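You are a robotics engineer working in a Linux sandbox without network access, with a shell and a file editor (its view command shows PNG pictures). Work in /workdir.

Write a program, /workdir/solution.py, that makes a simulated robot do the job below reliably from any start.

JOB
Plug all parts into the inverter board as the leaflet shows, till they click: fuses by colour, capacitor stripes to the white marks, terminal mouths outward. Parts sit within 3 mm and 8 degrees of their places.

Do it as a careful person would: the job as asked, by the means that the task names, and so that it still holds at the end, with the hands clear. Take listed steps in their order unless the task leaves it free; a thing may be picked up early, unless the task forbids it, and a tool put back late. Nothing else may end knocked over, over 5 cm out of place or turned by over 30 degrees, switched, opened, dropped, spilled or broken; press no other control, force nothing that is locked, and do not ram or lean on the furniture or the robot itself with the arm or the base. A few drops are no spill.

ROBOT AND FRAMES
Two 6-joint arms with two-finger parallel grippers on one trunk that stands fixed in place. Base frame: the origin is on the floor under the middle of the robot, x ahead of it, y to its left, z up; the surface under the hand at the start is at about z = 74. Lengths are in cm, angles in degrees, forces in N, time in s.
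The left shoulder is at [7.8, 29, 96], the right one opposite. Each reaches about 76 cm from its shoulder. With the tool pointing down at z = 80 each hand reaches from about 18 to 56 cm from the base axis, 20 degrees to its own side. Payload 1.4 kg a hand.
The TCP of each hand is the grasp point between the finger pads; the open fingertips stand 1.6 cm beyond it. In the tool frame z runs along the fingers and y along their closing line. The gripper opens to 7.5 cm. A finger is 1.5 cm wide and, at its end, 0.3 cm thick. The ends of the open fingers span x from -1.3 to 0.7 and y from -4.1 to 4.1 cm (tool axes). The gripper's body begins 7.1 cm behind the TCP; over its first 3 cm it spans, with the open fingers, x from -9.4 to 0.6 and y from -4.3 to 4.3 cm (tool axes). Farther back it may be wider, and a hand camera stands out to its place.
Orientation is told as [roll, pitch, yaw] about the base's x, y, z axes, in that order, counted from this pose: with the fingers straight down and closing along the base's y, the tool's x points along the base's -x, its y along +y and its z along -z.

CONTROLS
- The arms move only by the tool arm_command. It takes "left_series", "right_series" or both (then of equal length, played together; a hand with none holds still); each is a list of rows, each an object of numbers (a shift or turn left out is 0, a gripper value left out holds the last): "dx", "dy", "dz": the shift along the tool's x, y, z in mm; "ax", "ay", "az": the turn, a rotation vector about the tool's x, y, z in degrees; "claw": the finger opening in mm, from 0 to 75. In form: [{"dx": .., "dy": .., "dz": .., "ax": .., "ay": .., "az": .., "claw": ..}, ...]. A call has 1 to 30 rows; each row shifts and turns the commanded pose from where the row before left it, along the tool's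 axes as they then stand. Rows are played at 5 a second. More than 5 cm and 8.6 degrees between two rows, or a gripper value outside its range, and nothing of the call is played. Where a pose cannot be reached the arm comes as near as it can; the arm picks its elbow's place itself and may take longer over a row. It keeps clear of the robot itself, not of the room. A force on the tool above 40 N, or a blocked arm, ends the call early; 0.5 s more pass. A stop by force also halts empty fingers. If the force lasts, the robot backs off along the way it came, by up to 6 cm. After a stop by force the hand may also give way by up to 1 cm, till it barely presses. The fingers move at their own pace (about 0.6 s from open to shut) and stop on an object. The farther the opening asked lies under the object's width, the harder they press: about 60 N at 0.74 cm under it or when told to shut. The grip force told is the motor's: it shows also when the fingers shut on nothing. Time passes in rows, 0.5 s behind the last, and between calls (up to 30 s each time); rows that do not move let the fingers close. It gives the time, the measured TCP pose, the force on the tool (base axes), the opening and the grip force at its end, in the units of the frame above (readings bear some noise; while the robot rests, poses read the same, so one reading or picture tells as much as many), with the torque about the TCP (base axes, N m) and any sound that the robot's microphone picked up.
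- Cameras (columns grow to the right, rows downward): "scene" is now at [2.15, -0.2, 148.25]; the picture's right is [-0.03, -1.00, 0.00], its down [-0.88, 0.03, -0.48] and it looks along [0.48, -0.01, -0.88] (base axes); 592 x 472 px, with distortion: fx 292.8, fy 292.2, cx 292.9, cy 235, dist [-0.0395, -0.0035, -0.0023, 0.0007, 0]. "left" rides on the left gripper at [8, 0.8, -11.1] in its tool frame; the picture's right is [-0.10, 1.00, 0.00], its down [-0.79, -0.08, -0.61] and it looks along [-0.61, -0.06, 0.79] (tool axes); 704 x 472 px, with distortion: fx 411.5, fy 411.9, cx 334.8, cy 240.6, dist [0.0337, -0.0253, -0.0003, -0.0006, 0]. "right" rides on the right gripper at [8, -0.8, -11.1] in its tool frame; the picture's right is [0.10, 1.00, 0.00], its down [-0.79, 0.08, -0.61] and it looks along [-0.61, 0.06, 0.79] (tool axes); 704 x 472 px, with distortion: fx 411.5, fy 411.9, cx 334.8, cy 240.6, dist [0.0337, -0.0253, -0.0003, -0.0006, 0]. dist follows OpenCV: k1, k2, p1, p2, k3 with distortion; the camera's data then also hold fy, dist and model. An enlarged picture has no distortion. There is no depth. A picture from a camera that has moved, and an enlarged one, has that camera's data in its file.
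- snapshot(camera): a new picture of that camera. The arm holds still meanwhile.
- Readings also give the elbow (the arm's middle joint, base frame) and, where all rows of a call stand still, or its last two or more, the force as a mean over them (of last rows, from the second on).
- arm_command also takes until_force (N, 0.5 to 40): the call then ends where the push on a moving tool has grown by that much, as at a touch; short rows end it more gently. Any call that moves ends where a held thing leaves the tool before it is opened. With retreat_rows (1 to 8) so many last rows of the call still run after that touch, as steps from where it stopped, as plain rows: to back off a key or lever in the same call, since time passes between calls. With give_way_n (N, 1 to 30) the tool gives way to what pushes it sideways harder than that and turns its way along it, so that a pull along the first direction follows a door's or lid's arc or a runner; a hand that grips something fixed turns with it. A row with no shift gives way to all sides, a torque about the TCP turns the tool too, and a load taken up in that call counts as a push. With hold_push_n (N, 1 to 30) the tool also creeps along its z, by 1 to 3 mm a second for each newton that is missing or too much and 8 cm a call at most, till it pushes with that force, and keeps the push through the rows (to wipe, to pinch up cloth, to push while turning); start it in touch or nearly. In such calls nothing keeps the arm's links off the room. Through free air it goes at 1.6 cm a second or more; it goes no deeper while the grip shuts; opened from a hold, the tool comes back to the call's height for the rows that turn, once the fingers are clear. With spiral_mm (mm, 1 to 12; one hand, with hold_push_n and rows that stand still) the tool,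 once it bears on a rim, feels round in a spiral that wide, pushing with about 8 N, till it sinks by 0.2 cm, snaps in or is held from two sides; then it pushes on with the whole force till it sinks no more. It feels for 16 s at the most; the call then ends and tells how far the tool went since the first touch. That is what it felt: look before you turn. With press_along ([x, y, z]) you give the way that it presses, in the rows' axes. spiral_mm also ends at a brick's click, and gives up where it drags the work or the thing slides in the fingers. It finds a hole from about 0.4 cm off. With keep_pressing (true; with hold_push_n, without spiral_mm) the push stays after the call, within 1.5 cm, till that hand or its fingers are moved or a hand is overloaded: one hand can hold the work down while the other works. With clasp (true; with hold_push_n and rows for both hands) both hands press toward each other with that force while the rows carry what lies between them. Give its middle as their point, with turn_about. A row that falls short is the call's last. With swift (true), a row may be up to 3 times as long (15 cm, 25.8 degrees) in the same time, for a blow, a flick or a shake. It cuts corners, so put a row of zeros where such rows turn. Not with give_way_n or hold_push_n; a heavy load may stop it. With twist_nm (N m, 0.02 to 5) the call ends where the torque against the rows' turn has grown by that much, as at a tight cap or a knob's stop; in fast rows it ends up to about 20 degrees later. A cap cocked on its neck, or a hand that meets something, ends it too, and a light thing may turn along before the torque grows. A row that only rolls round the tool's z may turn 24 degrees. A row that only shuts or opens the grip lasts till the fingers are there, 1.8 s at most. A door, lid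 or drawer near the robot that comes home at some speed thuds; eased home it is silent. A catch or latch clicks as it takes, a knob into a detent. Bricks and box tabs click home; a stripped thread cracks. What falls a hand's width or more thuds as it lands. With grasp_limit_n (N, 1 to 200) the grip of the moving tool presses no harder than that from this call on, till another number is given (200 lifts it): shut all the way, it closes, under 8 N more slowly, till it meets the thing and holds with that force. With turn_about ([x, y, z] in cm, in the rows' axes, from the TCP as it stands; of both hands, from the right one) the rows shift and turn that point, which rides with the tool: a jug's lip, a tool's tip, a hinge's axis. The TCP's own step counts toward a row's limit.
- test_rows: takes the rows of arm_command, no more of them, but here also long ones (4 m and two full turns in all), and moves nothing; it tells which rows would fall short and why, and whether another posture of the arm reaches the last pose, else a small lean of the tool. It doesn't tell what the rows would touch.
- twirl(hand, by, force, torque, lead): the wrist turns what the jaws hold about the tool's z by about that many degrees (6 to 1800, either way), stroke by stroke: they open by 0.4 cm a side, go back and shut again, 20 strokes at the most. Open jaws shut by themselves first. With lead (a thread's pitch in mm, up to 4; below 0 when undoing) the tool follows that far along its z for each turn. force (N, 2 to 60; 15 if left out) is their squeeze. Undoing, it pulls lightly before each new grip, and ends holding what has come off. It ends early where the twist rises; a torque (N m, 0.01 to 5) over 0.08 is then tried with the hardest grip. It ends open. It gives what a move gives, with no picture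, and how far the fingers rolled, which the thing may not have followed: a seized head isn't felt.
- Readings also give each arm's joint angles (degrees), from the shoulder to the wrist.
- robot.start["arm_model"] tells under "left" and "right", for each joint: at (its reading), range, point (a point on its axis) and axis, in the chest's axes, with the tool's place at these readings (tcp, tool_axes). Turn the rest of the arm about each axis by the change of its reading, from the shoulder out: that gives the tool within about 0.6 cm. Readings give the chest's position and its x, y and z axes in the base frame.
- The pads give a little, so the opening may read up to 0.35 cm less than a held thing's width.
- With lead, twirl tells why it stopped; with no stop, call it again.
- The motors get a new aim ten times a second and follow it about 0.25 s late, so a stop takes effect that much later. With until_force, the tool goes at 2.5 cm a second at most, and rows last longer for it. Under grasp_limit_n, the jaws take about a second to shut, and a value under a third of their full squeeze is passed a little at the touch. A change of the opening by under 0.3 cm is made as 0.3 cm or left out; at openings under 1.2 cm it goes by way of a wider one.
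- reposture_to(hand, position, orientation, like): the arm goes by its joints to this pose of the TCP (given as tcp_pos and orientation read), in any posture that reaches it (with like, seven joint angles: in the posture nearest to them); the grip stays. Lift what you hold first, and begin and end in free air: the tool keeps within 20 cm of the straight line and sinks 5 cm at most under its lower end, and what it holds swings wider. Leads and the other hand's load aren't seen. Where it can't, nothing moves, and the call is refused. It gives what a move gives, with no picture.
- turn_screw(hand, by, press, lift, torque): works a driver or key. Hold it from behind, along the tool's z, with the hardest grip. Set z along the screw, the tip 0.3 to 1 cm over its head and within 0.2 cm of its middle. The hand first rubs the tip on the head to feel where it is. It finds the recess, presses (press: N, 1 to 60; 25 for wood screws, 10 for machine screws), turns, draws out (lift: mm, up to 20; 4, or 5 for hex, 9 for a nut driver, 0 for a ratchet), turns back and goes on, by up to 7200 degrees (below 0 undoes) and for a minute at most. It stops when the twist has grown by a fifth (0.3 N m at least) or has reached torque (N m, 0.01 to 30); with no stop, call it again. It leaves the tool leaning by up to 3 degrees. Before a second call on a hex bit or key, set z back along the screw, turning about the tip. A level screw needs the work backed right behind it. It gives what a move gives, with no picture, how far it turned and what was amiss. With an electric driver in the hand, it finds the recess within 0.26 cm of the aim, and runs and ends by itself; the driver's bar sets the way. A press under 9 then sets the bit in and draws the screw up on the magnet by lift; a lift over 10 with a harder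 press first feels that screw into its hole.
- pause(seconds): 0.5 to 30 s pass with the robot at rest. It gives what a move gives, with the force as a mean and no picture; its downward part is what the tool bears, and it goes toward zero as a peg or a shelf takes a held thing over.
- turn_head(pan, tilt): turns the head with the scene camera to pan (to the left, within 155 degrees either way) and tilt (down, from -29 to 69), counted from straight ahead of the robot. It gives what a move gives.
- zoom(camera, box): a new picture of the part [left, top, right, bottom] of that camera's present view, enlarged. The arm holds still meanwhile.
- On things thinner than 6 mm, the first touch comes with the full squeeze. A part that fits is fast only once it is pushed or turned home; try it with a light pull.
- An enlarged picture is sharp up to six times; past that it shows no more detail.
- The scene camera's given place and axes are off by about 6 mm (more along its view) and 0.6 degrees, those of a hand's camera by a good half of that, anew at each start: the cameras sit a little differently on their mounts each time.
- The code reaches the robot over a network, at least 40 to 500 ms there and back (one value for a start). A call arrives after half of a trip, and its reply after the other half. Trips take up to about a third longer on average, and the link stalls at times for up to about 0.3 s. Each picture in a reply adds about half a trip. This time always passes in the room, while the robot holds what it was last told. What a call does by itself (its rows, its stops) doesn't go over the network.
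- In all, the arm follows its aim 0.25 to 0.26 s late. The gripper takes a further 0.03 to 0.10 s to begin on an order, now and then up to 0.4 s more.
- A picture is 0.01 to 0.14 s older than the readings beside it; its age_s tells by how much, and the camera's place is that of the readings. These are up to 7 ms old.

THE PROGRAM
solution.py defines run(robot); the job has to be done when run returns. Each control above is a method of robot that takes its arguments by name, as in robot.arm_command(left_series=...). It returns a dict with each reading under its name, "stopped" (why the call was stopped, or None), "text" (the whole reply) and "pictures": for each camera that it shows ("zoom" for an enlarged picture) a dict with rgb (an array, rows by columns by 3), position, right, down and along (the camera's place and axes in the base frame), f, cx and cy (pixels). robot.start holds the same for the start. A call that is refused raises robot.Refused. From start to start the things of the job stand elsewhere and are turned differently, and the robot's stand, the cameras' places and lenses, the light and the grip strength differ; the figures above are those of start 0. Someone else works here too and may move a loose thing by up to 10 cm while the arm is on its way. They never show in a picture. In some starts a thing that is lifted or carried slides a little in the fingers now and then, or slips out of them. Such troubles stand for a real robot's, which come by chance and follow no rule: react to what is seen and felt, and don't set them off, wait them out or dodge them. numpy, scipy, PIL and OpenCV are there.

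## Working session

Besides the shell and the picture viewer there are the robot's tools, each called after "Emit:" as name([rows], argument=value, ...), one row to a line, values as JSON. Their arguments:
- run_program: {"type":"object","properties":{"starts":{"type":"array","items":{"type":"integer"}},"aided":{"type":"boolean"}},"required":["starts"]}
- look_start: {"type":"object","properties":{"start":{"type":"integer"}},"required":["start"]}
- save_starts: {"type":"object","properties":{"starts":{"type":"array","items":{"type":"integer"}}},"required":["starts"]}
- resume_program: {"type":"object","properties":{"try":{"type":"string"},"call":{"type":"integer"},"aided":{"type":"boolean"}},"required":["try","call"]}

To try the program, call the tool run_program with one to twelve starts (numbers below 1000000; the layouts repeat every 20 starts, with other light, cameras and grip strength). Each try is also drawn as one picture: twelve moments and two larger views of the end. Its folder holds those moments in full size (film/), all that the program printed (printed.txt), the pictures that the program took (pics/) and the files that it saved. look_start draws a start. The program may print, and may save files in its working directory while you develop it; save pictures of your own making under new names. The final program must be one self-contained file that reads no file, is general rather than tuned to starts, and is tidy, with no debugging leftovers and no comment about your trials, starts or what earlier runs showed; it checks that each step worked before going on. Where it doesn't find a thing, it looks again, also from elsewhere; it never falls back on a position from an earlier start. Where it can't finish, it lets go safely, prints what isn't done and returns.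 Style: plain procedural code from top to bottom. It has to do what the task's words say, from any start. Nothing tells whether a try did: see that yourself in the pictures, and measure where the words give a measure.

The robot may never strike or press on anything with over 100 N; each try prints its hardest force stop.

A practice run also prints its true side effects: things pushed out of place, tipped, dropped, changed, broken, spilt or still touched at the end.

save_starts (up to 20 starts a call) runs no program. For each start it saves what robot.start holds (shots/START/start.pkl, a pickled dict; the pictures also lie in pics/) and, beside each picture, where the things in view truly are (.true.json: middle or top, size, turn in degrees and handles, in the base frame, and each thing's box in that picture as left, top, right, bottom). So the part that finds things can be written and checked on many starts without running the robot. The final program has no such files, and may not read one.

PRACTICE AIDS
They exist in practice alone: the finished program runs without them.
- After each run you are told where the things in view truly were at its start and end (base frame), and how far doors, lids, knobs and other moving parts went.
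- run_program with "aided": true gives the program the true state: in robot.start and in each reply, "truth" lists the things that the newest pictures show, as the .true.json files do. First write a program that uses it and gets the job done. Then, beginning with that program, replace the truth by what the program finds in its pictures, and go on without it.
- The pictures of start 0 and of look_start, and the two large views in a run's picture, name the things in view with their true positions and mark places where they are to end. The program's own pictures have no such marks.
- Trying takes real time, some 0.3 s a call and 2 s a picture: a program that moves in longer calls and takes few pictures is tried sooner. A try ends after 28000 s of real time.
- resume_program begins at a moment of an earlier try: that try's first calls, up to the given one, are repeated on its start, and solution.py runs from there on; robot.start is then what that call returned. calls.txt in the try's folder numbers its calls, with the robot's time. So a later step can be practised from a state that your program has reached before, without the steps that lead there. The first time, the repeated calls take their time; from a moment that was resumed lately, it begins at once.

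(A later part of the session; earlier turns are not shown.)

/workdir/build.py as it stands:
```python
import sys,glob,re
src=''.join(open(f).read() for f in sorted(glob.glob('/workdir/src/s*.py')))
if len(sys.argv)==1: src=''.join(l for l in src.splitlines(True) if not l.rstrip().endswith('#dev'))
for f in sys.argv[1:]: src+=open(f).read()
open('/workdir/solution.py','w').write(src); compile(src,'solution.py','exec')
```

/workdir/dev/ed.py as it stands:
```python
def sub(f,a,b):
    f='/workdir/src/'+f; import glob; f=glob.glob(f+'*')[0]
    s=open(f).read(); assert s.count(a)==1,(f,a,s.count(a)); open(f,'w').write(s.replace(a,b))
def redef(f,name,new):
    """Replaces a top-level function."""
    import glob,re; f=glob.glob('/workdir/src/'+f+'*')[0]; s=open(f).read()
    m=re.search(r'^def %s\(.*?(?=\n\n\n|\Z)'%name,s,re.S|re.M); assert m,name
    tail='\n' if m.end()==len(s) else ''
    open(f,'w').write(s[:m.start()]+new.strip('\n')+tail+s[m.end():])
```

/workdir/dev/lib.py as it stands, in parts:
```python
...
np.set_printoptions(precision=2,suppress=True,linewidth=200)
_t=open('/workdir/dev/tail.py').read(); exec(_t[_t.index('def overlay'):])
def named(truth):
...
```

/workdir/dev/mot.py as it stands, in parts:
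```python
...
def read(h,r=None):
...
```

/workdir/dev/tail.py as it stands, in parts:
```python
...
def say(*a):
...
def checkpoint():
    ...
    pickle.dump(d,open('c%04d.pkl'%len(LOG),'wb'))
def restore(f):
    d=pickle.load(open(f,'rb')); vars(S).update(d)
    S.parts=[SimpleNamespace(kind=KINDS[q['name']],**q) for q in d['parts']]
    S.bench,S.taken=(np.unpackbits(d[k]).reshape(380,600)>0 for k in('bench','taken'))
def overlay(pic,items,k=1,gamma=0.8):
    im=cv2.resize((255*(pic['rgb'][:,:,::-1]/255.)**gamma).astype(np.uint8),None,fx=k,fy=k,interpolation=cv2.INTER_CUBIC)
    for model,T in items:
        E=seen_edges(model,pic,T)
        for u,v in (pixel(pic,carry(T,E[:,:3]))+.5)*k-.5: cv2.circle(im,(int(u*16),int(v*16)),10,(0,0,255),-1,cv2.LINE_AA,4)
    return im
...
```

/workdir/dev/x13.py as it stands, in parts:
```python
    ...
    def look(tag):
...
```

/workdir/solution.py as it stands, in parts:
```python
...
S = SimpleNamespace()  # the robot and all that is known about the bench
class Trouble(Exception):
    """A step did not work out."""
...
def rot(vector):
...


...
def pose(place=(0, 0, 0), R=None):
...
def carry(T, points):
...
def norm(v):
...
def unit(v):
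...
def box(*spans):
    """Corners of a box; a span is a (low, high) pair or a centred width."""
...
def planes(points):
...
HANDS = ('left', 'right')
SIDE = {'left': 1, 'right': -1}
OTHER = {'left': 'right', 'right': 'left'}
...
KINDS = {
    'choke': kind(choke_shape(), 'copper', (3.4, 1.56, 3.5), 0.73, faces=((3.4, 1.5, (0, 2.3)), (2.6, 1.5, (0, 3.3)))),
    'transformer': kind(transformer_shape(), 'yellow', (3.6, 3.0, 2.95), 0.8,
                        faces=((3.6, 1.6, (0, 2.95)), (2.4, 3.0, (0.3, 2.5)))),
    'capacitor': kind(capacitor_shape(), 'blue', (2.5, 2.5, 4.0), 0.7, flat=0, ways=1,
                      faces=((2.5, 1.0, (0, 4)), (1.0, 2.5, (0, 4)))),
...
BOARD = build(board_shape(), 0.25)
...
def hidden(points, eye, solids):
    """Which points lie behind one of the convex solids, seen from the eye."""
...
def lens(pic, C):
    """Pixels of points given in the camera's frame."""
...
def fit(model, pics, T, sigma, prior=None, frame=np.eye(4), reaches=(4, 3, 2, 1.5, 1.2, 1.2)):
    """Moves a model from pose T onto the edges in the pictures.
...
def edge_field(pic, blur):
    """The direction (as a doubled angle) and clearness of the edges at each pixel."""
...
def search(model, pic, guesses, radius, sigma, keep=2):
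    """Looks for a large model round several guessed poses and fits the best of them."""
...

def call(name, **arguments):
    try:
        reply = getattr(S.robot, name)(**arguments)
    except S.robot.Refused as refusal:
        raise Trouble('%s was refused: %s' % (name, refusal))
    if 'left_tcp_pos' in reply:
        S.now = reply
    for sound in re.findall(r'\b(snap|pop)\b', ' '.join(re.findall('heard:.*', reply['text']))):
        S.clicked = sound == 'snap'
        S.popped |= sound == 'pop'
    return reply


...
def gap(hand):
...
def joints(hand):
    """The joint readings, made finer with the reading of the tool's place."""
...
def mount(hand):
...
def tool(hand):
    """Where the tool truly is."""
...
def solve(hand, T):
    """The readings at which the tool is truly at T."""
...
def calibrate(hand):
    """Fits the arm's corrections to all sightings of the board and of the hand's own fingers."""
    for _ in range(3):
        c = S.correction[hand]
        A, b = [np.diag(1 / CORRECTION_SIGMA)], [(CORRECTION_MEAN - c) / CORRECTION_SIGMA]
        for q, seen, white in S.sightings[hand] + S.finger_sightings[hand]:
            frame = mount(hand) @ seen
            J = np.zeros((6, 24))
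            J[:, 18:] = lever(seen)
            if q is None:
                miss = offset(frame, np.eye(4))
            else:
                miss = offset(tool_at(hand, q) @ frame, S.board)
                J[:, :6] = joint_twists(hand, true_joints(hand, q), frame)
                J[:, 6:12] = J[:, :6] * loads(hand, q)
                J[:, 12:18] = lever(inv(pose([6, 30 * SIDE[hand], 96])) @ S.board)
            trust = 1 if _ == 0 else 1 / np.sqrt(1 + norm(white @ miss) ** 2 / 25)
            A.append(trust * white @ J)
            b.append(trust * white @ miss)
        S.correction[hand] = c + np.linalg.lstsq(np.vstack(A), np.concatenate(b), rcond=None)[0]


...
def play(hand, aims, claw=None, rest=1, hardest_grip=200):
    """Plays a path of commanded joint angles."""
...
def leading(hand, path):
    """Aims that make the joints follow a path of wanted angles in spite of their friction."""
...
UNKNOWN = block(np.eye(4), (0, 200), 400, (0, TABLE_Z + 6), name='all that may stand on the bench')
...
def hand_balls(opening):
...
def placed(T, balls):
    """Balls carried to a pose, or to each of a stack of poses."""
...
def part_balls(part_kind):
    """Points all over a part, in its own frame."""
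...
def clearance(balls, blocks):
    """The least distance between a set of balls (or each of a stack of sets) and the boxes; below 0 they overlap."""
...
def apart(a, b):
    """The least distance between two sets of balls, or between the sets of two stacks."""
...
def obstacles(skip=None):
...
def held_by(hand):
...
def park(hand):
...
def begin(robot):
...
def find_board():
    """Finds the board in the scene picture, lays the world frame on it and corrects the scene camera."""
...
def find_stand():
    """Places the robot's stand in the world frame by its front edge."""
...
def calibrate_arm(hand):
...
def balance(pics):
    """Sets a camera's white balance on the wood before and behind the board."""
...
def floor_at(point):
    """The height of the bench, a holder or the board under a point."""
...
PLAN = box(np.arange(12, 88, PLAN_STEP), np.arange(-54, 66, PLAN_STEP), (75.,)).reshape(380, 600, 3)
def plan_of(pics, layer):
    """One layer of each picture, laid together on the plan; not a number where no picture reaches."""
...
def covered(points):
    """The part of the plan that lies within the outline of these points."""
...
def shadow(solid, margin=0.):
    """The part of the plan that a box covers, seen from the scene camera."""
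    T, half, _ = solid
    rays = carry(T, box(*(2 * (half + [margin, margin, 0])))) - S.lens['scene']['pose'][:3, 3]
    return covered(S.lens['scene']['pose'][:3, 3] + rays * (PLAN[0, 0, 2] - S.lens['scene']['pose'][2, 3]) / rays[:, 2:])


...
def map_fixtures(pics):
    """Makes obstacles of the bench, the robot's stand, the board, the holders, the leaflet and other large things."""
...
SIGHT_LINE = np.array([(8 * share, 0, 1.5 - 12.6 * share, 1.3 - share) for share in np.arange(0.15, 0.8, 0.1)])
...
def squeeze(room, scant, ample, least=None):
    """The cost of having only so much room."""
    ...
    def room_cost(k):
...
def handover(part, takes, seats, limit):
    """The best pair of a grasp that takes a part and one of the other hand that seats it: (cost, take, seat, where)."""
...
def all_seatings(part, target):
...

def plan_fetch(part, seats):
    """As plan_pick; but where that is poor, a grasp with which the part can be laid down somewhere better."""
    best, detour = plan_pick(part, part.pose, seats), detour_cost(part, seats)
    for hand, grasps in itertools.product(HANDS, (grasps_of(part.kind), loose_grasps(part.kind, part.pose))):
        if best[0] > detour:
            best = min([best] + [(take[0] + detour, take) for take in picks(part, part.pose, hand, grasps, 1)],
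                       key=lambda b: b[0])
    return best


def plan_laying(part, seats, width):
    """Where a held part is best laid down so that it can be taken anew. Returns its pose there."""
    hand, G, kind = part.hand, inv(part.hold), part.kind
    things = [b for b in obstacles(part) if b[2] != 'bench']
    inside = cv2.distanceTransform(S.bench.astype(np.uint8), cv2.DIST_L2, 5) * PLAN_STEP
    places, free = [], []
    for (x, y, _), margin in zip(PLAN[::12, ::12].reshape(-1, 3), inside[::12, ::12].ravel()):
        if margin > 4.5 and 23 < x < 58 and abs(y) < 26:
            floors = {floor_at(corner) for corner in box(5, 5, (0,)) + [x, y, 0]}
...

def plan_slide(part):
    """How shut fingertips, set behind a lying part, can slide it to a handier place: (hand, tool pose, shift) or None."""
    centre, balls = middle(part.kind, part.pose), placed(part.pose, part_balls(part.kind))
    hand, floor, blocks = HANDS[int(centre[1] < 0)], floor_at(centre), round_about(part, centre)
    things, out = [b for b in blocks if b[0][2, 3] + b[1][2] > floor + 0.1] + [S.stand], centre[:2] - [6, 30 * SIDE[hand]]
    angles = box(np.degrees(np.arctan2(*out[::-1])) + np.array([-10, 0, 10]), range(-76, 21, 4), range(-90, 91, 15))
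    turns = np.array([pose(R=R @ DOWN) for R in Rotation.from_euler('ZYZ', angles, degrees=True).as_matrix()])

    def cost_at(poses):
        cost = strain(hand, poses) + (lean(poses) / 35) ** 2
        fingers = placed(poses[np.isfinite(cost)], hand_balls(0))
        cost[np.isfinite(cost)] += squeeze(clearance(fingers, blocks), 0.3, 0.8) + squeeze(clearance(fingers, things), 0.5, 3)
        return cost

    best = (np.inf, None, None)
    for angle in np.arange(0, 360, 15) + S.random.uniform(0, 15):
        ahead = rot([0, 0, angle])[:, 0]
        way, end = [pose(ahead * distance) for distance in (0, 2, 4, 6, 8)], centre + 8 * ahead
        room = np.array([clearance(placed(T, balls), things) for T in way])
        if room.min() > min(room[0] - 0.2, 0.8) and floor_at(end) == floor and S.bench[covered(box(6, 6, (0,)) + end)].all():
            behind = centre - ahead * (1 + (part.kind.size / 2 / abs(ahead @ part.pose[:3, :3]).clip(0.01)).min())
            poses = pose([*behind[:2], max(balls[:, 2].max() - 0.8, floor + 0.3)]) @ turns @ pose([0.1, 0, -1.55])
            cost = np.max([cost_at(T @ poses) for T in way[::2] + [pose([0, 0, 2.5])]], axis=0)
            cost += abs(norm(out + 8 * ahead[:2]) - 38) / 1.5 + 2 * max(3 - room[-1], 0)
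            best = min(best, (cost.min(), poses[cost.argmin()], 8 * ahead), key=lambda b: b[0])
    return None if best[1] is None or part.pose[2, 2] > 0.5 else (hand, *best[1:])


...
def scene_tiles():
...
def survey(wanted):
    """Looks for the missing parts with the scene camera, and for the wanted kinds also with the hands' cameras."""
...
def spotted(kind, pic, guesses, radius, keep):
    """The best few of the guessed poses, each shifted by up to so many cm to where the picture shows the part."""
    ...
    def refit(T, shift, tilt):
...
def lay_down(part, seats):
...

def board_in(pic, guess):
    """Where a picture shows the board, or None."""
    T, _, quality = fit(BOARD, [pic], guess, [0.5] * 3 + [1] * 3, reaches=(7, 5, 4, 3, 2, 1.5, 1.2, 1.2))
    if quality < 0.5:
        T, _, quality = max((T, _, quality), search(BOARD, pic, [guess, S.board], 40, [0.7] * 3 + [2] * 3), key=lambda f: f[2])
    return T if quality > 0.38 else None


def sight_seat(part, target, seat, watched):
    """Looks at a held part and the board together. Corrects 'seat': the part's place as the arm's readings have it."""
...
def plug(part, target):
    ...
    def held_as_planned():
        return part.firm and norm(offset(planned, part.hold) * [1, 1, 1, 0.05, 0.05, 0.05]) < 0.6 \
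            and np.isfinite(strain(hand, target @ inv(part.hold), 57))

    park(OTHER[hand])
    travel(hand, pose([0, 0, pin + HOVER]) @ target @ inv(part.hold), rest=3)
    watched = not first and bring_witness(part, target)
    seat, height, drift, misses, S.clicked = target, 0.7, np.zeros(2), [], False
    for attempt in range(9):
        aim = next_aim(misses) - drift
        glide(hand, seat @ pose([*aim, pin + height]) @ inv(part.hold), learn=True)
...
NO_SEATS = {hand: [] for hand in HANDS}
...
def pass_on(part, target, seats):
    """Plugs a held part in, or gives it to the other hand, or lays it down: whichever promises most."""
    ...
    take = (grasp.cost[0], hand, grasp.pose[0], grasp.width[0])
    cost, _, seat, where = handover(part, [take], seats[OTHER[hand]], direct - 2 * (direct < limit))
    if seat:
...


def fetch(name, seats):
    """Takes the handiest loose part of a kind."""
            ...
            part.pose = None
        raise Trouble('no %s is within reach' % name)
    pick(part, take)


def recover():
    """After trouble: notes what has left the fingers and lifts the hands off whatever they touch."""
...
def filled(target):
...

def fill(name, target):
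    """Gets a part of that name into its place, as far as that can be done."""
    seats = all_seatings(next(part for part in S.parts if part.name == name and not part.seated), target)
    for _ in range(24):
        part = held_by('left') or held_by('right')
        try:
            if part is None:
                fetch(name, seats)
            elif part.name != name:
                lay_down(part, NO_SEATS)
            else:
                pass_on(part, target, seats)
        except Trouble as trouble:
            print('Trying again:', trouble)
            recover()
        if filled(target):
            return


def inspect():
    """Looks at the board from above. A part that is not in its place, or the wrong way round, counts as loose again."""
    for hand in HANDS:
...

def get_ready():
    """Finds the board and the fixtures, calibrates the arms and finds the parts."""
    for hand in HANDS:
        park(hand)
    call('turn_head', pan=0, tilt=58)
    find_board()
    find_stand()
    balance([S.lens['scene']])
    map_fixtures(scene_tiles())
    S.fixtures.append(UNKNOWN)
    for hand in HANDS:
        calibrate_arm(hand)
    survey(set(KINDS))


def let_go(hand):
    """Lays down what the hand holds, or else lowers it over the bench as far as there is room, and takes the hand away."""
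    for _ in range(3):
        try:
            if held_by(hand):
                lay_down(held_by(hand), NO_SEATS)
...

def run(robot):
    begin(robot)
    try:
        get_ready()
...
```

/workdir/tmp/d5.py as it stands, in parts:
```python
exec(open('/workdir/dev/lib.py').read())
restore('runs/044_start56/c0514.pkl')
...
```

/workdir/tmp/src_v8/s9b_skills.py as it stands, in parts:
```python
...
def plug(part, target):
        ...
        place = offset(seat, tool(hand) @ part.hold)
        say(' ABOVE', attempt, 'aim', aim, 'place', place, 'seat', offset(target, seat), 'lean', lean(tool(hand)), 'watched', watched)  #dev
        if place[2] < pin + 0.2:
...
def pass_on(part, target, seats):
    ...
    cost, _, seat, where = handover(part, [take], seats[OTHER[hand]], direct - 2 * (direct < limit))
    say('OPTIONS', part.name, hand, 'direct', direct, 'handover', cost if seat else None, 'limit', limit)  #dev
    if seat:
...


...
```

```bash
cd /workdir; grep -v "#dev$" src/s9a_track.py | sed -n 1,150p; sed -n '/^def look_held/,$p' src/s9a_track.py | grep -v "#dev$"
```

```text
# ---------------------------------------------------------------- keeping track of the loose parts

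def loose_parts():
    return [part for part in S.parts if not part.seated and part.hand is None]


def missing():
    return {part.name for part in loose_parts() if part.pose is None}


def unclaimed(point, distance):
    return all(norm((middle(part.kind, part.pose) - point)[:2]) > distance
               for part in loose_parts() if part.pose is not None)


def matches_at(pic, point, names, radius):
    """(match, pose, name) for each kind round a point; less where a close look has not found that kind."""
    matches = []
    for name in sorted(names):
        score, T = locate(KINDS[name], pic, point, radius)
        if T is not None:
            doubts = sum(n == name and norm(p - middle(KINDS[name], T)) < 2 for n, p in S.refuted)
            matches.append((score - 0.12 * doubts, T, name))
    return matches


def adopt(matches, least):
    """Gives the best matches to the parts that are missing."""
    for score, T, name in sorted(matches, key=lambda m: -m[0]):
        if score > least and name in missing() and unclaimed(middle(KINDS[name], T), 1.6):
            next(part for part in loose_parts() if part.name == name and part.pose is None).pose = T


def scene_tiles():
    for hand in HANDS:
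        park(hand)
    snapshot('scene')
    return [zoom('scene', np.array([x, y, 75]), 2.8) for x in (32, 62) for y in (27, -22)]


def matches_on_board(pic):
    points = carry(S.board, box(np.arange(-14, 15, 3.5), np.arange(-8.75, 9, 3.5), (1,)))
    return [match for point in points if in_frame(pic, point)
            for match in matches_at(pic, point, missing() & set(likely_kinds(pic, point)), 2.5)]


def matches_from_hand(point):
    """Looks down on the place round a point with the camera of a free hand."""
    for hand in sorted(HANDS, key=lambda h: -SIDE[h] * point[1]):
        views = [] if held_by(hand) else viewpoints(hand, point, (27, 34))
        if len(views):
            park(OTHER[hand])
            travel(hand, min(views, key=lambda q: (tool_at(hand, q) @ mount(hand))[2, 2]), claw=7.5)
            pic = snapshot(hand)
            return matches_on_board(pic) + [
                match for spot in spots([pic]) if unclaimed(spot, 2)
                for match in matches_at(pic, spot, missing() & set(likely_kinds(pic, spot)), 2)]
    return []


def gone(part, pic):
    """Whether the picture shows bare wood or foam where the part was known to lie."""
    points = carry(part.pose, seen_skin(part.kind.model, pic, part.pose)[:, :3])
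    u, v = np.rint(pixel(pic, points[in_frame(pic, points)])).astype(int).T
    return len(u) > 8 and pic['bare'][v, u].mean() > 0.6


def survey(wanted):
    """Looks for the missing parts with the scene camera, and for the wanted kinds also with the hands' cameras."""
    tiles, matches = scene_tiles(), []
    map_fixtures(tiles)

    def tile_of(point):
        return min(tiles, key=lambda pic: abs(pixel(pic, point) / pic['rgb'].shape[1::-1] - 0.5).max())

    for part in loose_parts():
        if part.pose is not None and gone(part, tile_of(part.pose[:3, 3])):
            part.pose = None
    for point in spots(tiles):
        names = missing() & set(likely_kinds(tile_of(point), point))
        if names and unclaimed(point, 1.8):
            matches += matches_at(zoom('scene', point, 6), point, names, 1.8)
    adopt(matches, 0.65)
    if missing():
        matches += matches_on_board(zoom('scene', S.board[:3, 3], 4))
        adopt(matches, 0.65)
    S.fixtures.append(UNKNOWN)
    for x, y in ((24, 0), (24, -28), (24, 28), (42, 0), (54, -26), (54, 26), (56, 0)):
        if missing() & wanted:
            with suppress(Trouble):
                matches += matches_from_hand(np.array([x, y, TABLE_Z]))
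            adopt(matches, 0.65)
    S.fixtures.pop()
    adopt(matches, 0.5)


def markings(pic, T):
    """How strongly a picture speaks for a capacitor's pins, mark and stripe lying as in pose T."""
    rows = seen_edges(KINDS['capacitor'].model, pic, T)
    if len(rows) < 10:
        return 0
    radius, view = norm(rows[:, :2]), unit(carry(inv(T), pic['pose'][:3, 3]) - rows[:, :3])
    stripe = (radius > 1.26) * abs(rows[:, 5]) * np.clip((view * rows[:, :3])[:, :2].sum(1) / 0.38 - 0.8, 0, 1)
    _, uv, normals, weight = edge_pixels(pic, T, rows)
    miss, clear = nearest_edges(pic, uv, normals, 2)
    return (((radius < 0.98) + stripe) * weight / rows[:, 12]) @ (clear * np.exp(-miss ** 2 / 8) - 0.46)


def true_roll(pics, T):
    """By how much a capacitor is turned about its own axis from pose T, if that is clear and more than a little."""
    roll = max(range(-170, 181, 10), key=lambda roll: sum(markings(pic, T @ turn(z=roll)) for pic in pics)
               - (abs(roll) > 10) * (1.5 + abs(roll) / 300))
    return roll * (abs(roll) > 10)


def examine(part, hand):
    """Takes a close look at a resting part. Returns whether it lies much as it was known to."""
    known, kind, point = part.pose, part.kind, middle(part.kind, part.pose)
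    pic = snapshot(hand)
    score, T = locate(kind, pic, point, 2, [(known, 0.08 + 0.06 * max(part.doubted - 1, 0))])
    others = {p.name for p in loose_parts()} & set(likely_kinds(pic, point)) - {part.name}
    shifted = T is None or norm(middle(kind, T) - point) > 1.8
    if score < (0.8 if shifted else 0.42) or score < 0.7 and any(
            match > score + 0.05 and norm(middle(KINDS[name], P) - middle(kind, T)) < 1.5
            for match, P, name in matches_at(pic, point, others, 2)):
        S.refuted.append((part.name, point))
        part.pose = None
        raise Trouble('the %s is not where it was' % part.name)
    if kind is KINDS['capacitor']:
        T = T @ turn(z=true_roll([pic], T))
    ray = unit(point - pic['pose'][:3, 3])
    if ray[2] > -0.35 and not shifted:  # a flat view tells little about the distance
        T = pose(ray * (ray @ (point - middle(kind, T)))) @ T
    part.pose, part.doubted = T, (part.doubted + 1) * (shifted or norm(offset(known, T)[3:]) > 16)
    return not part.doubted


# ---------------------------------------------------------------- keeping track of a held part
# 'hold' is the part's pose in the tool frame; 'firm' tells that a picture has confirmed it.

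def squared(kind, hold):
    """The pose that a part takes when the fingers close on it: centred between them and flat against them."""
    across = hold[1, :3].copy()
    if kind is KINDS['capacitor'] and abs(across[2]) < 0.7:
        across[2] = 0
    else:
        across *= abs(across) == abs(across).max()
    swing = np.cross(hold[:3, :3] @ unit(across), [0, 1, 0])
def look_held(part, pics=None):
    """Finds how a part lies in the fingers: as it was believed to, unless it has clearly slid or is turned."""
    check_grip(part)
    kind, A, known = part.kind, tool(part.hand), squared(part.kind, part.hold)
    fresh_view = pics is None or len(pics) > 1
    pics = [dict(pic, hiders=hiders(part), held=True) for pic in pics or [snapshot(part.hand)]]
    roll, centre = 8 * (kind is KINDS['capacitor']), middle(kind, known)
    inertia = 0.055 if len(pics) == 1 else 0.015

    def refit(T, shift, tilt):
        sigma = np.array([shift, 0.07, shift, 0.6, tilt, 0.6]) + np.r_[0, 0, 0, roll * abs(known[:3, 2])]
        score, T = rate(kind, pics, A @ squared(kind, inv(A) @ T), sigma, axes=A[:3, :3])
        hold, seen = inv(A) @ T, np.array([len(seen_edges(kind.model, pic, T)) for pic in pics])
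        surprise = (norm(middle(kind, hold) - centre) / 0.2) ** 2 + (norm(hold[:3, 2] - known[:3, 2]) / 0.045) ** 2
        turned = norm(hold[:3, 0] - known[:3, 0]) > 0.5
        return score * np.mean(seen / (seen + 15)) - inertia * np.log1p(surprise) - 0.04 * turned, score, T

    tilts = [A @ pose(centre, rot([0, tilt, 0])) @ pose(-centre) @ known for tilt in (0, -7, 7, -15, 15, -25, 25)]
    fits = [refit(tilts[0], 0.12, 1.2)]
    fits += [refit(T, 0.3, 3) for pic in pics for T in spotted(kind, pic, tilts[:1], 0.5, 1) + spotted(kind, pic, tilts, 1.1, 3)]
    best = max(fits, key=lambda f: f[0])
    if kind is KINDS['capacitor']:
        angle = true_roll(pics, best[2])
        best = refit(best[2] @ turn(z=angle), 0.12, 1.2) if angle else best
    elif fresh_view and kind.ways == 1:
        turned = spotted(kind, pics[0], [best[2] @ turn(z=180)], 0.2, 1)[0]
        best = max(best, refit(turned, 0.12, 1.2), key=lambda f: f[0])
    part.hold, part.firm = inv(A) @ best[2], best[1] > 0.38
```

```bash
cd /workdir; grep -l Traceback runs/03[1-4]_*/out.txt runs/04[2-5]_*/out.txt; grep -n "class Trouble" -B2 -A4 solution.py; sed -n 1,28p solution.py; awk 'length>120{print FILENAME":"FNR": "$0}' src/s*.py | grep -v "#dev$" | sed 's/^src.//' | cut -c1-170
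```

```text
18-
19-
20:class Trouble(Exception):
21-    """A step did not work out."""
22-
23-
24-# ---------------------------------------------------------------- geometry
"""Plugs all parts into the inverter board, in the leaflet's order.

Lengths are in cm and angles in degrees. A pose is a 4x4 matrix. The world frame is the base frame, made exact on
the board: all cameras and both arms are calibrated against it.
"""
import itertools
import re
from contextlib import suppress
from types import SimpleNamespace

import cv2
import numpy as np
from numpy.linalg import inv
from scipy.spatial import ConvexHull
from scipy.spatial.transform import Rotation

S = SimpleNamespace()  # the robot and all that is known about the bench


class Trouble(Exception):
    """A step did not work out."""


# ---------------------------------------------------------------- geometry

def rot(vector):
    return cv2.Rodrigues(np.radians(np.array(vector, float)))[0]

s4_arms.py:168: # S.aim holds the commanded joints. Friction keeps each joint behind its aim, as a rule by S.lag and just now by S.trail,
s4_arms.py:275:     play(hand, [aim + down * share for share in (0.5, 0.7, 0.85, 1, 1)] + [aim + down + push * share for share in (0.5, 1)])
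s5_room.py:112:     """How surely a part that slipped out at this pose would stay on the bench: the higher it is, the farther it bounces."""
s7_find.py:29:         pic['like'][1][(pic['rgb'][..., 0] > 248) & (rgb[..., 2] > 1.03 * rgb[..., 1]) & (saturation < 0.4)] = 1  # glare
s7_find.py:44:     inside = np.maximum(like[colours[:, None], i], 0.7 * shaded[:, None] * (1 - pic['bare'].ravel()[i] * ~mirrors[:, None]))
s7_find.py:175:     return covered(S.lens['scene']['pose'][:3, 3] + rays * (PLAN[0, 0, 2] - S.lens['scene']['pose'][2, 3]) / rays[:, 2:])
s7_find.py:227:     thing = plan_of(pics, lambda pic: np.maximum(1 - pic['bare'], norm(edge_field(pic, 0.5)).reshape(pic['bare'].shape)))
s8_plan.py:64:     cost = 3 + (askew / 15) ** 2 * (1 + abs(aside)) + on_pins + 2 * abs(aside) + 12 * rise + 2 * np.maximum(1.5 - overlap, 0)
s8_plan.py:97:         chosen += [(c, hand, grasps.pose[k], grasps.width[k]) for k, c in zip(some, cost[some] + room_cost(some)) if c < 99]
s8_plan.py:143:     cost += (np.maximum(0.72 - unit((poses @ mount(hand))[:, :3, 3] - target[:3, 3])[:, 2], 0) / 0.16) ** 2  # flat views
s8_plan.py:151:         return squeeze(np.minimum(*room), 0.2, 0.7) + 1.5 * np.clip(-clearance(placed(poses[k], SIGHT_LINE), blocks), 0, 1)
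s8_plan.py:185:         if clearance(np.vstack(arms), blocks) > 2.5 and min(apart(arms[0][:7], arms[1]), apart(arms[0], arms[1][:7])) > 3:
s8_plan.py:266:     cost += np.outer(6 + 4 * np.maximum(6.5 - np.array(free), 0), rests[:, 2, 2] > 0.9).ravel()  # on its pins it may topple
s8_plan.py:281:     """How shut fingertips, set behind a lying part, can slide it to a handier place: (hand, tool pose, shift) or None."""
s8_plan.py:284:     things, out = [b for b in blocks if b[0][2, 3] + b[1][2] > floor + 0.1] + [S.stand], centre[:2] - [6, 30 * SIDE[hand]]
s8_plan.py:291:         cost[np.isfinite(cost)] += squeeze(clearance(fingers, blocks), 0.3, 0.8) + squeeze(clearance(fingers, things), 0.5, 3)
s8_plan.py:299:         if room.min() > min(room[0] - 0.2, 0.8) and floor_at(end) == floor and S.bench[covered(box(6, 6, (0,)) + end)].all():
s9a_track.py:157:     return pose(centre * [1, 0, 1], rot(np.degrees(swing / np.sinc(np.arcsin(norm(swing)) / np.pi)))) @ pose(-centre) @ hold
s9a_track.py:196:     fits += [refit(T, 0.3, 3) for pic in pics for T in spotted(kind, pic, tilts[:1], 0.5, 1) + spotted(kind, pic, tilts, 1.1, 3)]
s9b_skills.py:12:     """Brings the open fingers to a pose along their own axis, in steps. Returns whether they got there, or so short of it."""
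s9b_skills.py:30:     solids = [planes(carry(B, box(*(2 * half)))) for B, half, name in obstacles(part) if name not in ('bench', 'holder')]
s9b_skills.py:85:     play(hand, leading(hand, [solve(hand, pose(shift * share) @ start) for share in np.linspace(0.07, 1, 14)]) + push, rest=2)
s9b_skills.py:148:     """Brings the other hand's camera to where it sees a held part and its place from the side, if there is such a view."""
s9b_skills.py:152:     points = np.vstack([carry(T, part_balls(part.kind)[:, :3]) for T in (tool(hand) @ part.hold, pose([0, 0, 1]) @ target)])
s9b_skills.py:156:         if apart(arm, holder) > 7 and apart(arm, pressing) > 4.5 and apart(line, holder) > 0 and clearance(arm, [S.stand]) > 4:
s9b_skills.py:158:             views.append((2 * hidden(points, eye, solids).mean() + (view @ ray) ** 2 + 0.7 * view[2] + norm(point - eye) / 40, q))
s9b_skills.py:172:         T, _, quality = max((T, _, quality), search(BOARD, pic, [guess, S.board], 40, [0.7] * 3 + [2] * 3), key=lambda f: f[2])
s9b_skills.py:242:     A lighter grip lets a part that sits askew in the fingers right itself. Returns where the part was last seen, in the frame of its place.
s9b_skills.py:273:     return SimpleNamespace(pose=G[None], width=np.array([gap(part.hand) + 0.08]), cost=table.cost[k], aside=table.aside[k])
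s9b_skills.py:396:     """Lays down what the hand holds, or else lowers it over the bench as far as there is room, and takes the hand away."""
```

```bash
cd /workdir; grep -v "#dev$" src/s6_setup.py | sed -n '1,6p;20,113p'
```

```text
# ---------------------------------------------------------------- getting to know the bench

def begin(robot):
    S.robot, S.now = robot, robot.start
    S.parts = [SimpleNamespace(name=name, kind=KINDS[name], pose=None, hand=None, hold=None, firm=False, seated=False,
                               laid=0, doubted=0, tried=False) for name, _ in itertools.chain(*STEPS)]
    S.misses, S.refuted, S.clicked, S.popped = [], [], False, False


def find_board():
    """Finds the board in the scene picture, lays the world frame on it and corrects the scene camera."""
    whole = snapshot('scene')
    r, g, b = np.moveaxis(whole['rgb'].astype(np.float32), -1, 0)
    green = cv2.morphologyEx(((g > 1.35 * r) & (g > 1.1 * b)).astype(np.uint8), cv2.MORPH_CLOSE, np.ones((5, 5)))
    _, _, stats, middles = cv2.connectedComponentsWithStats(green)
    for k in np.argsort(-stats[1:, 4])[:3] + 1:
        middle = ground(whole, middles[k], BOARD_Z)
        pic = zoom('scene', middle, 3.6)
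        guesses = [pose(middle, rot([0, 0, yaw])) for yaw in range(-180, 180, 3)]
        T, _, quality = search(BOARD, pic, guesses, 40, [2, 2, 2, 1, 1, 4], keep=3)
        if quality > 0.45:
            S.board = pose([T[0, 3], T[1, 3], BOARD_Z], rot([0, 0, np.degrees(np.arctan2(T[1, 0], T[0, 0]))]))
            S.scene_fix = S.board @ inv(T) @ S.scene_fix
            snapshot('scene')
            return
    raise Trouble('the board is not in sight')


def find_stand():
    """Places the robot's stand in the world frame by its front edge."""
    edge = build([(box(STAND[0], 70, print_at(STAND[2][1])), None, 1)], 0.5)
    edge.edges = edge.edges[edge.edges[:, 0] > STAND[0][1] - 0.1]
    T, _, quality = fit(edge, [dict(S.lens['scene'], hiders=[])], np.eye(4), [1, 0.01, 0.01, 0.01, 0.01, 1],
                        reaches=(6, 5, 4, 3, 2, 1.5))
    if quality > 0.35:
        S.stand = block(T, *STAND, name='stand')


def sight_board(pic, q):
    """Notes for the arm's calibration where a picture, taken at joints q, shows the board. Returns whether it does."""
    hand = pic['camera']
    camera = tool_at(hand, q) @ mount(hand)
    pic = dict(pic, pose=camera, hiders=moved(pic['hiders'], camera @ inv(pic['pose'])))
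    guesses = [camera @ turn(z=a) @ inv(camera) @ S.board for a in range(-9, 10, 3)]
    T, information, quality = search(BOARD, pic, guesses, 90, [2, 2, 2, 4, 4, 4], keep=3)
    if quality > 0.42:
        S.sightings[hand].append((q, inv(camera) @ T, weigh(information, 0.05, 0.08)))
        calibrate(hand)
    return quality > 0.42


def sight_fingers(pic):
    hand, T = pic['camera'], tool(pic['camera'])
    model, pic = finger_model(gap(hand)), dict(pic, hiders=[])
    T, information, quality = search(model, pic, [T], 28, [0.4] * 3 + [0.3] * 3)
    if quality > 0.3:
        S.finger_sightings[hand].append((None, inv(pic['pose']) @ T, weigh(information, 0.04, 0.25)))


def viewpoints(hand, point, distances):
    """Postures in which the hand's camera looks at the place round a point."""
    blocks, balls, views = obstacles(), hand_balls(7.5), []
    for _ in range(4000):
        R = rot([*S.random.uniform(-38, 38, 2), 0]) @ rot([0, 0, S.random.uniform(-180, 180)]) @ DOWN
        aim = carry(mount(hand), np.array([0, -0.2, 1]) * S.random.uniform(*distances))
        T = pose(point + S.random.uniform(-1, 1, 3) * [3, 6, 0] - R @ aim, R)
        q = rough_joints(hand, T)
        if slack(q) > 6 and clearance(placed(T, balls), blocks) > 3.5:
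            views.append(q)
    return np.array(views)


def board_views(hand):
    """Postures, as unlike each other as may be, from which the hand's camera sees the board."""
    views = viewpoints(hand, carry(S.board, [0, -1, 0]), (19, 27))
    scale = np.array([2, 1.5, 1, 1, 1.3, 0.5])
    chosen = [views[norm((views - [30, 30, 85, 60, 90, 0]) * scale).argmin()]]
    while len(chosen) < 7:
        chosen.append(views[norm((views[:, None] - chosen) * scale).min(1).argmax()])
    return chosen[:1] + sorted(chosen[1:], key=lambda q: q[5])


def calibrate_arm(hand):
    pics, unclear = [], []
    for n, q in enumerate(board_views(hand)):
        with suppress(Trouble):
            travel(hand, q, claw=(7.5, 2, 4.5)[n % 3], rest=3)
        pic = snapshot(hand, BOARD)
        if n < 3:
            sight_fingers(pic)
        unclear = [look for look in [(pic, settled_joints(hand))] + unclear if not sight_board(*look)]
        pics.append(dress(pic, hand, None))
    if len(S.sightings[hand]) < 4:
        raise Trouble('the %s camera does not find the board' % hand)
    balance(pics)
    park(hand)
```

```bash
cd /workdir; export OMP_NUM_THREADS=1; cat > tmp/tidy1.py <<'E'
import sys; sys.path.insert(0,'/workdir/dev')
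from ed import *
sub('s1','''    """A step did not work out."""
''','''    """A step did not work out."""


class NotFound(Trouble):
    """A search of the whole bench has shown no part that could be taken."""
''')
sub('s4',"""# S.aim holds the commanded joints. Friction keeps each joint behind its aim, as a rule by S.lag and just now by S.trail,
# so fine moves aim that far ahead.""","""# S.aim holds the commanded joints. Friction keeps each joint behind its aim, as a rule by S.lag and just now by
# S.trail, so fine moves aim that far ahead.""")
sub('s4',"""def call(name, **arguments):
""","""def call(name, **arguments):
    \"\"\"Uses one of the robot's controls, and notes its readings and whether a part was heard to latch or come out.\"\"\"
""")
sub('s4',"""    for _ in range(3):
        c = S.correction[hand]""","""    for iteration in range(3):
        c = S.correction[hand]""")
sub('s4',"trust = 1 if _ == 0 else","trust = 1 if iteration == 0 else")
sub('s4',"""    play(hand, [aim + down * share for share in (0.5, 0.7, 0.85, 1, 1)] + [aim + down + push * share for share in (0.5, 1)])""",
"""    lowering = [aim + down * share for share in (0.5, 0.7, 0.85, 1, 1)]
    play(hand, lowering + [aim + down + push * share for share in (0.5, 1)])""")
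sub('s5','''"""How surely a part that slipped out at this pose would stay on the bench: the higher it is, the farther it bounces."""''',
'''"""How surely a part that slipped out at this pose would stay on the bench. From higher up it bounces farther."""''')
sub('s6',"""def begin(robot):
""","""def begin(robot):
    \"\"\"Sets up what is known before the first look.\"\"\"
""")
sub('s6',"""def calibrate_arm(hand):
""","""def calibrate_arm(hand):
    \"\"\"Calibrates an arm and its camera on views of the board.\"\"\"
""")
sub('s7',"""        pic['like'][1][(pic['rgb'][..., 0] > 248) & (rgb[..., 2] > 1.03 * rgb[..., 1]) & (saturation < 0.4)] = 1  # glare
""","""        glare = (pic['rgb'][..., 0] > 248) & (rgb[..., 2] > 1.03 * rgb[..., 1]) & (saturation < 0.4)
        pic['like'][1][glare] = 1
""")
sub('s7',"""    inside = np.maximum(like[colours[:, None], i], 0.7 * shaded[:, None] * (1 - pic['bare'].ravel()[i] * ~mirrors[:, None]))
""","""    filled_in = 1 - pic['bare'].ravel()[i] * ~mirrors[:, None]
    inside = np.maximum(like[colours[:, None], i], 0.7 * shaded[:, None] * filled_in)
""")
sub('s7',"""    T, half, _ = solid
    rays = carry(T, box(*(2 * (half + [margin, margin, 0])))) - S.lens['scene']['pose'][:3, 3]
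    return covered(S.lens['scene']['pose'][:3, 3] + rays * (PLAN[0, 0, 2] - S.lens['scene']['pose'][2, 3]) / rays[:, 2:])
""","""    (T, half, _), eye = solid, S.lens['scene']['pose'][:3, 3]
    rays = carry(T, box(*(2 * (half + [margin, margin, 0])))) - eye
    return covered(eye + rays * (PLAN[0, 0, 2] - eye[2]) / rays[:, 2:])
""")
sub('s7',"""    thing = plan_of(pics, lambda pic: np.maximum(1 - pic['bare'], norm(edge_field(pic, 0.5)).reshape(pic['bare'].shape)))
""","""    thing = plan_of(pics, lambda pic: np.maximum(1 - pic['bare'],
                                                 norm(edge_field(pic, 0.5)).reshape(pic['bare'].shape)))
""")
sub('s8',"""    cost = 3 + (askew / 15) ** 2 * (1 + abs(aside)) + on_pins + 2 * abs(aside) + 12 * rise + 2 * np.maximum(1.5 - overlap, 0)
""","""    cost = 3 + (askew / 15) ** 2 * (1 + abs(aside)) + on_pins + 2 * abs(aside) + 12 * rise
    cost += 2 * np.maximum(1.5 - overlap, 0)
""")
sub('s8',"""        chosen += [(c, hand, grasps.pose[k], grasps.width[k]) for k, c in zip(some, cost[some] + room_cost(some)) if c < 99]
""","""        totals = cost[some] + room_cost(some)
        chosen += [(total, hand, grasps.pose[k], grasps.width[k]) for k, total in zip(some, totals) if total < 99]
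""")
sub('s8',"""    cost += (np.maximum(0.72 - unit((poses @ mount(hand))[:, :3, 3] - target[:3, 3])[:, 2], 0) / 0.16) ** 2  # flat views
""","""    steepness = unit((poses @ mount(hand))[:, :3, 3] - target[:3, 3])[:, 2]  # of the camera's view
    cost += (np.maximum(0.72 - steepness, 0) / 0.16) ** 2
""")
sub('s8',"""        return squeeze(np.minimum(*room), 0.2, 0.7) + 1.5 * np.clip(-clearance(placed(poses[k], SIGHT_LINE), blocks), 0, 1)
""","""        view = clearance(placed(poses[k], SIGHT_LINE), blocks)
        return squeeze(np.minimum(*room), 0.2, 0.7) + 1.5 * np.clip(-view, 0, 1)
""")
sub('s8',"""        if clearance(np.vstack(arms), blocks) > 2.5 and min(apart(arms[0][:7], arms[1]), apart(arms[0], arms[1][:7])) > 3:
""","""        if clearance(np.vstack(arms), blocks) > 2.5 \\
                and min(apart(arms[0][:7], arms[1]), apart(arms[0], arms[1][:7])) > 3:
""")
sub('s8',"""    cost += np.outer(6 + 4 * np.maximum(6.5 - np.array(free), 0), rests[:, 2, 2] > 0.9).ravel()  # on its pins it may topple
""","""    may_topple = rests[:, 2, 2] > 0.9
    cost += np.outer(6 + 4 * np.maximum(6.5 - np.array(free), 0), may_topple).ravel()
""")
sub('s8','''"""How shut fingertips, set behind a lying part, can slide it to a handier place: (hand, tool pose, shift) or None."""''',
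'''"""How shut fingertips, set behind a lying part, can slide it to a handier place: (hand, pose, shift) or None."""''')
sub('s8',"""    things, out = [b for b in blocks if b[0][2, 3] + b[1][2] > floor + 0.1] + [S.stand], centre[:2] - [6, 30 * SIDE[hand]]
""","""    things = [b for b in blocks if b[0][2, 3] + b[1][2] > floor + 0.1] + [S.stand]
    out = centre[:2] - [6, 30 * SIDE[hand]]
""")
sub('s8',"""        fingers = placed(poses[np.isfinite(cost)], hand_balls(0))
        cost[np.isfinite(cost)] += squeeze(clearance(fingers, blocks), 0.3, 0.8) + squeeze(clearance(fingers, things), 0.5, 3)
""","""        k = np.isfinite(cost)
        fingers = placed(poses[k], hand_balls(0))
        cost[k] += squeeze(clearance(fingers, blocks), 0.3, 0.8) + squeeze(clearance(fingers, things), 0.5, 3)
""")
sub('s8',"""        if room.min() > min(room[0] - 0.2, 0.8) and floor_at(end) == floor and S.bench[covered(box(6, 6, (0,)) + end)].all():
""","""        if room.min() > min(room[0] - 0.2, 0.8) and floor_at(end) == floor \\
                and S.bench[covered(box(6, 6, (0,)) + end)].all():
""")
sub('s9a',"""    return pose(centre * [1, 0, 1], rot(np.degrees(swing / np.sinc(np.arcsin(norm(swing)) / np.pi)))) @ pose(-centre) @ hold
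""","""    R = rot(np.degrees(swing / np.sinc(np.arcsin(norm(swing)) / np.pi)))
    return pose(centre * [1, 0, 1], R) @ pose(-centre) @ hold
""")
sub('s9a',"""    fits += [refit(T, 0.3, 3) for pic in pics for T in spotted(kind, pic, tilts[:1], 0.5, 1) + spotted(kind, pic, tilts, 1.1, 3)]
""","""    fits += [refit(T, 0.3, 3) for pic in pics
             for T in spotted(kind, pic, tilts[:1], 0.5, 1) + spotted(kind, pic, tilts, 1.1, 3)]
""")
sub('s9b','''"""Brings the open fingers to a pose along their own axis, in steps. Returns whether they got there, or so short of it."""''',
'''"""Brings the open fingers to a pose along their own axis. Returns whether they end at most so far short of it."""''')
sub('s9b',"""    solids = [planes(carry(B, box(*(2 * half)))) for B, half, name in obstacles(part) if name not in ('bench', 'holder')]
""","""    solids = [planes(carry(B, box(*(2 * half)))) for B, half, name in obstacles(part)
              if name not in ('bench', 'holder')]
""")
sub('s9b',"""    play(hand, leading(hand, [solve(hand, pose(shift * share) @ start) for share in np.linspace(0.07, 1, 14)]) + push, rest=2)
""","""    path = [solve(hand, pose(shift * share) @ start) for share in np.linspace(0.07, 1, 14)]
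    play(hand, leading(hand, path) + push, rest=2)
""")
sub('s9b','''"""Brings the other hand's camera to where it sees a held part and its place from the side, if there is such a view."""''',
'''"""Brings the other hand's camera to where it sees a held part and its place from the side, if it can."""''')
sub('s9b',"""    points = np.vstack([carry(T, part_balls(part.kind)[:, :3]) for T in (tool(hand) @ part.hold, pose([0, 0, 1]) @ target)])
""","""    points = np.vstack([carry(T, part_balls(part.kind)[:, :3])
                        for T in (tool(hand) @ part.hold, pose([0, 0, 1]) @ target)])
""")
sub('s9b',"""        if apart(arm, holder) > 7 and apart(arm, pressing) > 4.5 and apart(line, holder) > 0 and clearance(arm, [S.stand]) > 4:
            view = unit(point - eye)
            views.append((2 * hidden(points, eye, solids).mean() + (view @ ray) ** 2 + 0.7 * view[2] + norm(point - eye) / 40, q))
""","""        if apart(arm, holder) > 7 and apart(arm, pressing) > 4.5 and apart(line, holder) > 0 \\
                and clearance(arm, [S.stand]) > 4:
            view, unseen = unit(point - eye), hidden(points, eye, solids).mean()
            views.append((2 * unseen + (view @ ray) ** 2 + 0.7 * view[2] + norm(point - eye) / 40, q))
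""")
redef('s9b','board_in','''def board_in(pic, guess):
    """Where a picture shows the board, or None."""
    fits = [fit(BOARD, [pic], guess, [0.5] * 3 + [1] * 3, reaches=(7, 5, 4, 3, 2, 1.5, 1.2, 1.2))]
    if fits[0][2] < 0.5:
        fits.append(search(BOARD, pic, [guess, S.board], 40, [0.7] * 3 + [2] * 3))
    T, _, quality = max(fits, key=lambda f: f[2])
    if quality <= 0.38: say('  NO BOARD', pic['camera'], quality)  #dev
    return T if quality > 0.38 else None
''')
sub('s9b',"for attempt in range(9):","for _ in range(9):")
sub('s9b',"say(' ABOVE', attempt,","say(' ABOVE', _,")
sub('s9b',"""    A lighter grip lets a part that sits askew in the fingers right itself. Returns where the part was last seen, in the frame of its place.
""","""    A lighter grip lets a part that sits askew in the fingers right itself. Returns where the part was last seen, in
    the frame of its place.
""")
sub('s9b',"""    return SimpleNamespace(pose=G[None], width=np.array([gap(part.hand) + 0.08]), cost=table.cost[k], aside=table.aside[k])
""","""    width = np.array([gap(part.hand) + 0.08])
    return SimpleNamespace(pose=G[None], width=width, cost=table.cost[k], aside=table.aside[k])
""")
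sub('s9b',"    cost, _, seat, where = handover(part, [take], seats[OTHER[hand]], direct - 2 * (direct < limit))","    seat, where = handover(part, [take], seats[OTHER[hand]], direct - 2 * (direct < limit))[2:]")
sub('s9b',"'handover', cost if seat else None,","'handover', bool(seat),")
sub('s9b','''"""Lays down what the hand holds, or else lowers it over the bench as far as there is room, and takes the hand away."""''',
'''"""Lays down what the hand holds, or else lowers it as far as there is room, and takes the hand away."""''')
sub('s9b',"raise Trouble('no %s is within reach' % name)","raise NotFound('no %s is within reach' % name)")
redef('s9b','fill','''def fill(name, target):
    """Gets a part of that name into its place, as far as that can be done."""
    seats, searches = all_seatings(next(part for part in S.parts if part.name == name and not part.seated), target), 0
    for _ in range(24):
        checkpoint()  #dev
        part = held_by('left') or held_by('right')
        try:
            if part is None:
                fetch(name, seats)
            elif part.name != name:
                lay_down(part, NO_SEATS)
            else:
                pass_on(part, target, seats)
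        except Trouble as trouble:
            print('Trying again:', trouble)
            say('TROUBLE', trouble)  #dev
            searches += isinstance(trouble, NotFound)
            recover()
        if filled(target) or searches > 1:
            return
''')
redef('s9b','get_ready','''def get_ready():
    """Finds the board and the fixtures, calibrates the arms and finds the parts; if need be, from other views."""
    for pan, tilt in ((0, 58), (7, 54), (-7, 62)):
        try:
            for hand in HANDS:
                park(hand)
            call('turn_head', pan=pan, tilt=tilt)
            find_board()
            find_stand()
            balance([S.lens['scene']])
            map_fixtures(scene_tiles())
            S.fixtures.append(UNKNOWN)
            for hand in HANDS:
                calibrate_arm(hand)
            return survey(set(KINDS))
        except Trouble as trouble:
            print('Trying again:', trouble)
            recover()
    raise Trouble('the bench could not be surveyed')
''')
sub('s9b',"""def run(robot):
""","""def run(robot):
    \"\"\"Works through the leaflet's steps. After each it checks the board and makes good what is amiss.\"\"\"
""")
E
python3 tmp/tidy1.py && python3 build.py && python3 tmp/lint.py; awk 'length>120{print FNR": "$0}' solution.py; grep -n "def inverse" -A26 solution.py | cut -d- -f2- | grep -n "arccos\|arcsin\|sqrt"; python3 -c "
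import re
s=open('/workdir/solution.py').read()
print(len(re.findall(r'\n\n\n\n',s)))"
```

```text
2362 lines; longest 120 ; >125: 0 >120: 0
no doc best_fits 12
set never read []
['start ']
12:    bend = np.arccos(np.clip(c, -1, 1))
17:    lean = np.arcsin(np.clip(z[..., 1] * cos - z[..., 0] * sin, -1, 1))
0
```

```bash
cd /workdir; export OMP_NUM_THREADS=1; python3 - <<'E'
import sys; sys.path.insert(0,'/workdir/dev')
from ed import *
sub('s9b',"""        except Trouble as trouble:
            print('Trying again:', trouble)
            say('TROUBLE', trouble)  #dev""","""        except (Trouble, ValueError) as trouble:  # the latter comes from a fit or a plan with nothing to go on
            print('Trying again:', trouble)
            say('TROUBLE', trouble)  #dev""")
sub('s9b',"""    except Trouble as trouble:
        print('Giving up:', trouble)""","""    except (Trouble, ValueError) as trouble:
        print('Giving up:', trouble)""")
E
cat > tmp/d7.py <<'E'
# same plans from the old and the new source?
import sys,glob,pickle,numpy as np
res=[]
for src in ('tmp/src_v8','src'):
    G={}; exec(''.join(open(f).read() for f in sorted(glob.glob(src+'/s*.py'))),G); t=open('dev/tail.py').read(); G['pickle']=pickle; exec(t[t.index('def restore'):t.index('def overlay')],G)
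    G['say']=lambda *a:0; S=G['S']; G['restore'](sorted(glob.glob('runs/045_start73/c0*.pkl'))[0]); out=[]
    for name,slot in [s for st in G['STEPS'] for s in st][:7:2]:
        part=next(p for p in S.parts if p.name==name and p.pose is not None); seats=G['all_seatings'](part,S.board@G['pose'](slot)); c,take=G['plan_fetch'](part,seats); out.append(round(float(c),4))
        sl=G['plan_slide'](part); out.append(None if sl is None else round(float(sl[1].sum()),3))
        part.hand,part.hold=take[1],np.linalg.inv(take[2]); out.append(round(float(G['plan_laying'](part,seats,take[3]).sum()),3)); out.append(round(float(G['squared'](part.kind,G['turn'](x=3)@part.hold).sum()),4)); part.hand=None
    print(out)
E
python3 tmp/d7.py; python3 build.py; python3 tmp/lint.py; rm -rf tmp/src_v9; cp -r src tmp/src_v9; cp solution.py tmp/final_v9.py
```

```text
[10.7039, 103.926, 139.361, 2.6425, 9.6806, 174.598, 147.457, 3.217, 5.6504, 171.865, 136.719, -0.2485, 3.2231, 101.894, 92.069, 1.9984]
[10.7039, 103.926, 139.361, 2.6425, 9.6806, 174.598, 147.457, 3.217, 5.6504, 171.865, 136.719, -0.2485, 3.2231, 101.894, 92.069, 1.9984]
2362 lines; longest 120 ; >125: 0 >120: 0
no doc best_fits 12
set never read []
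['start ']
```

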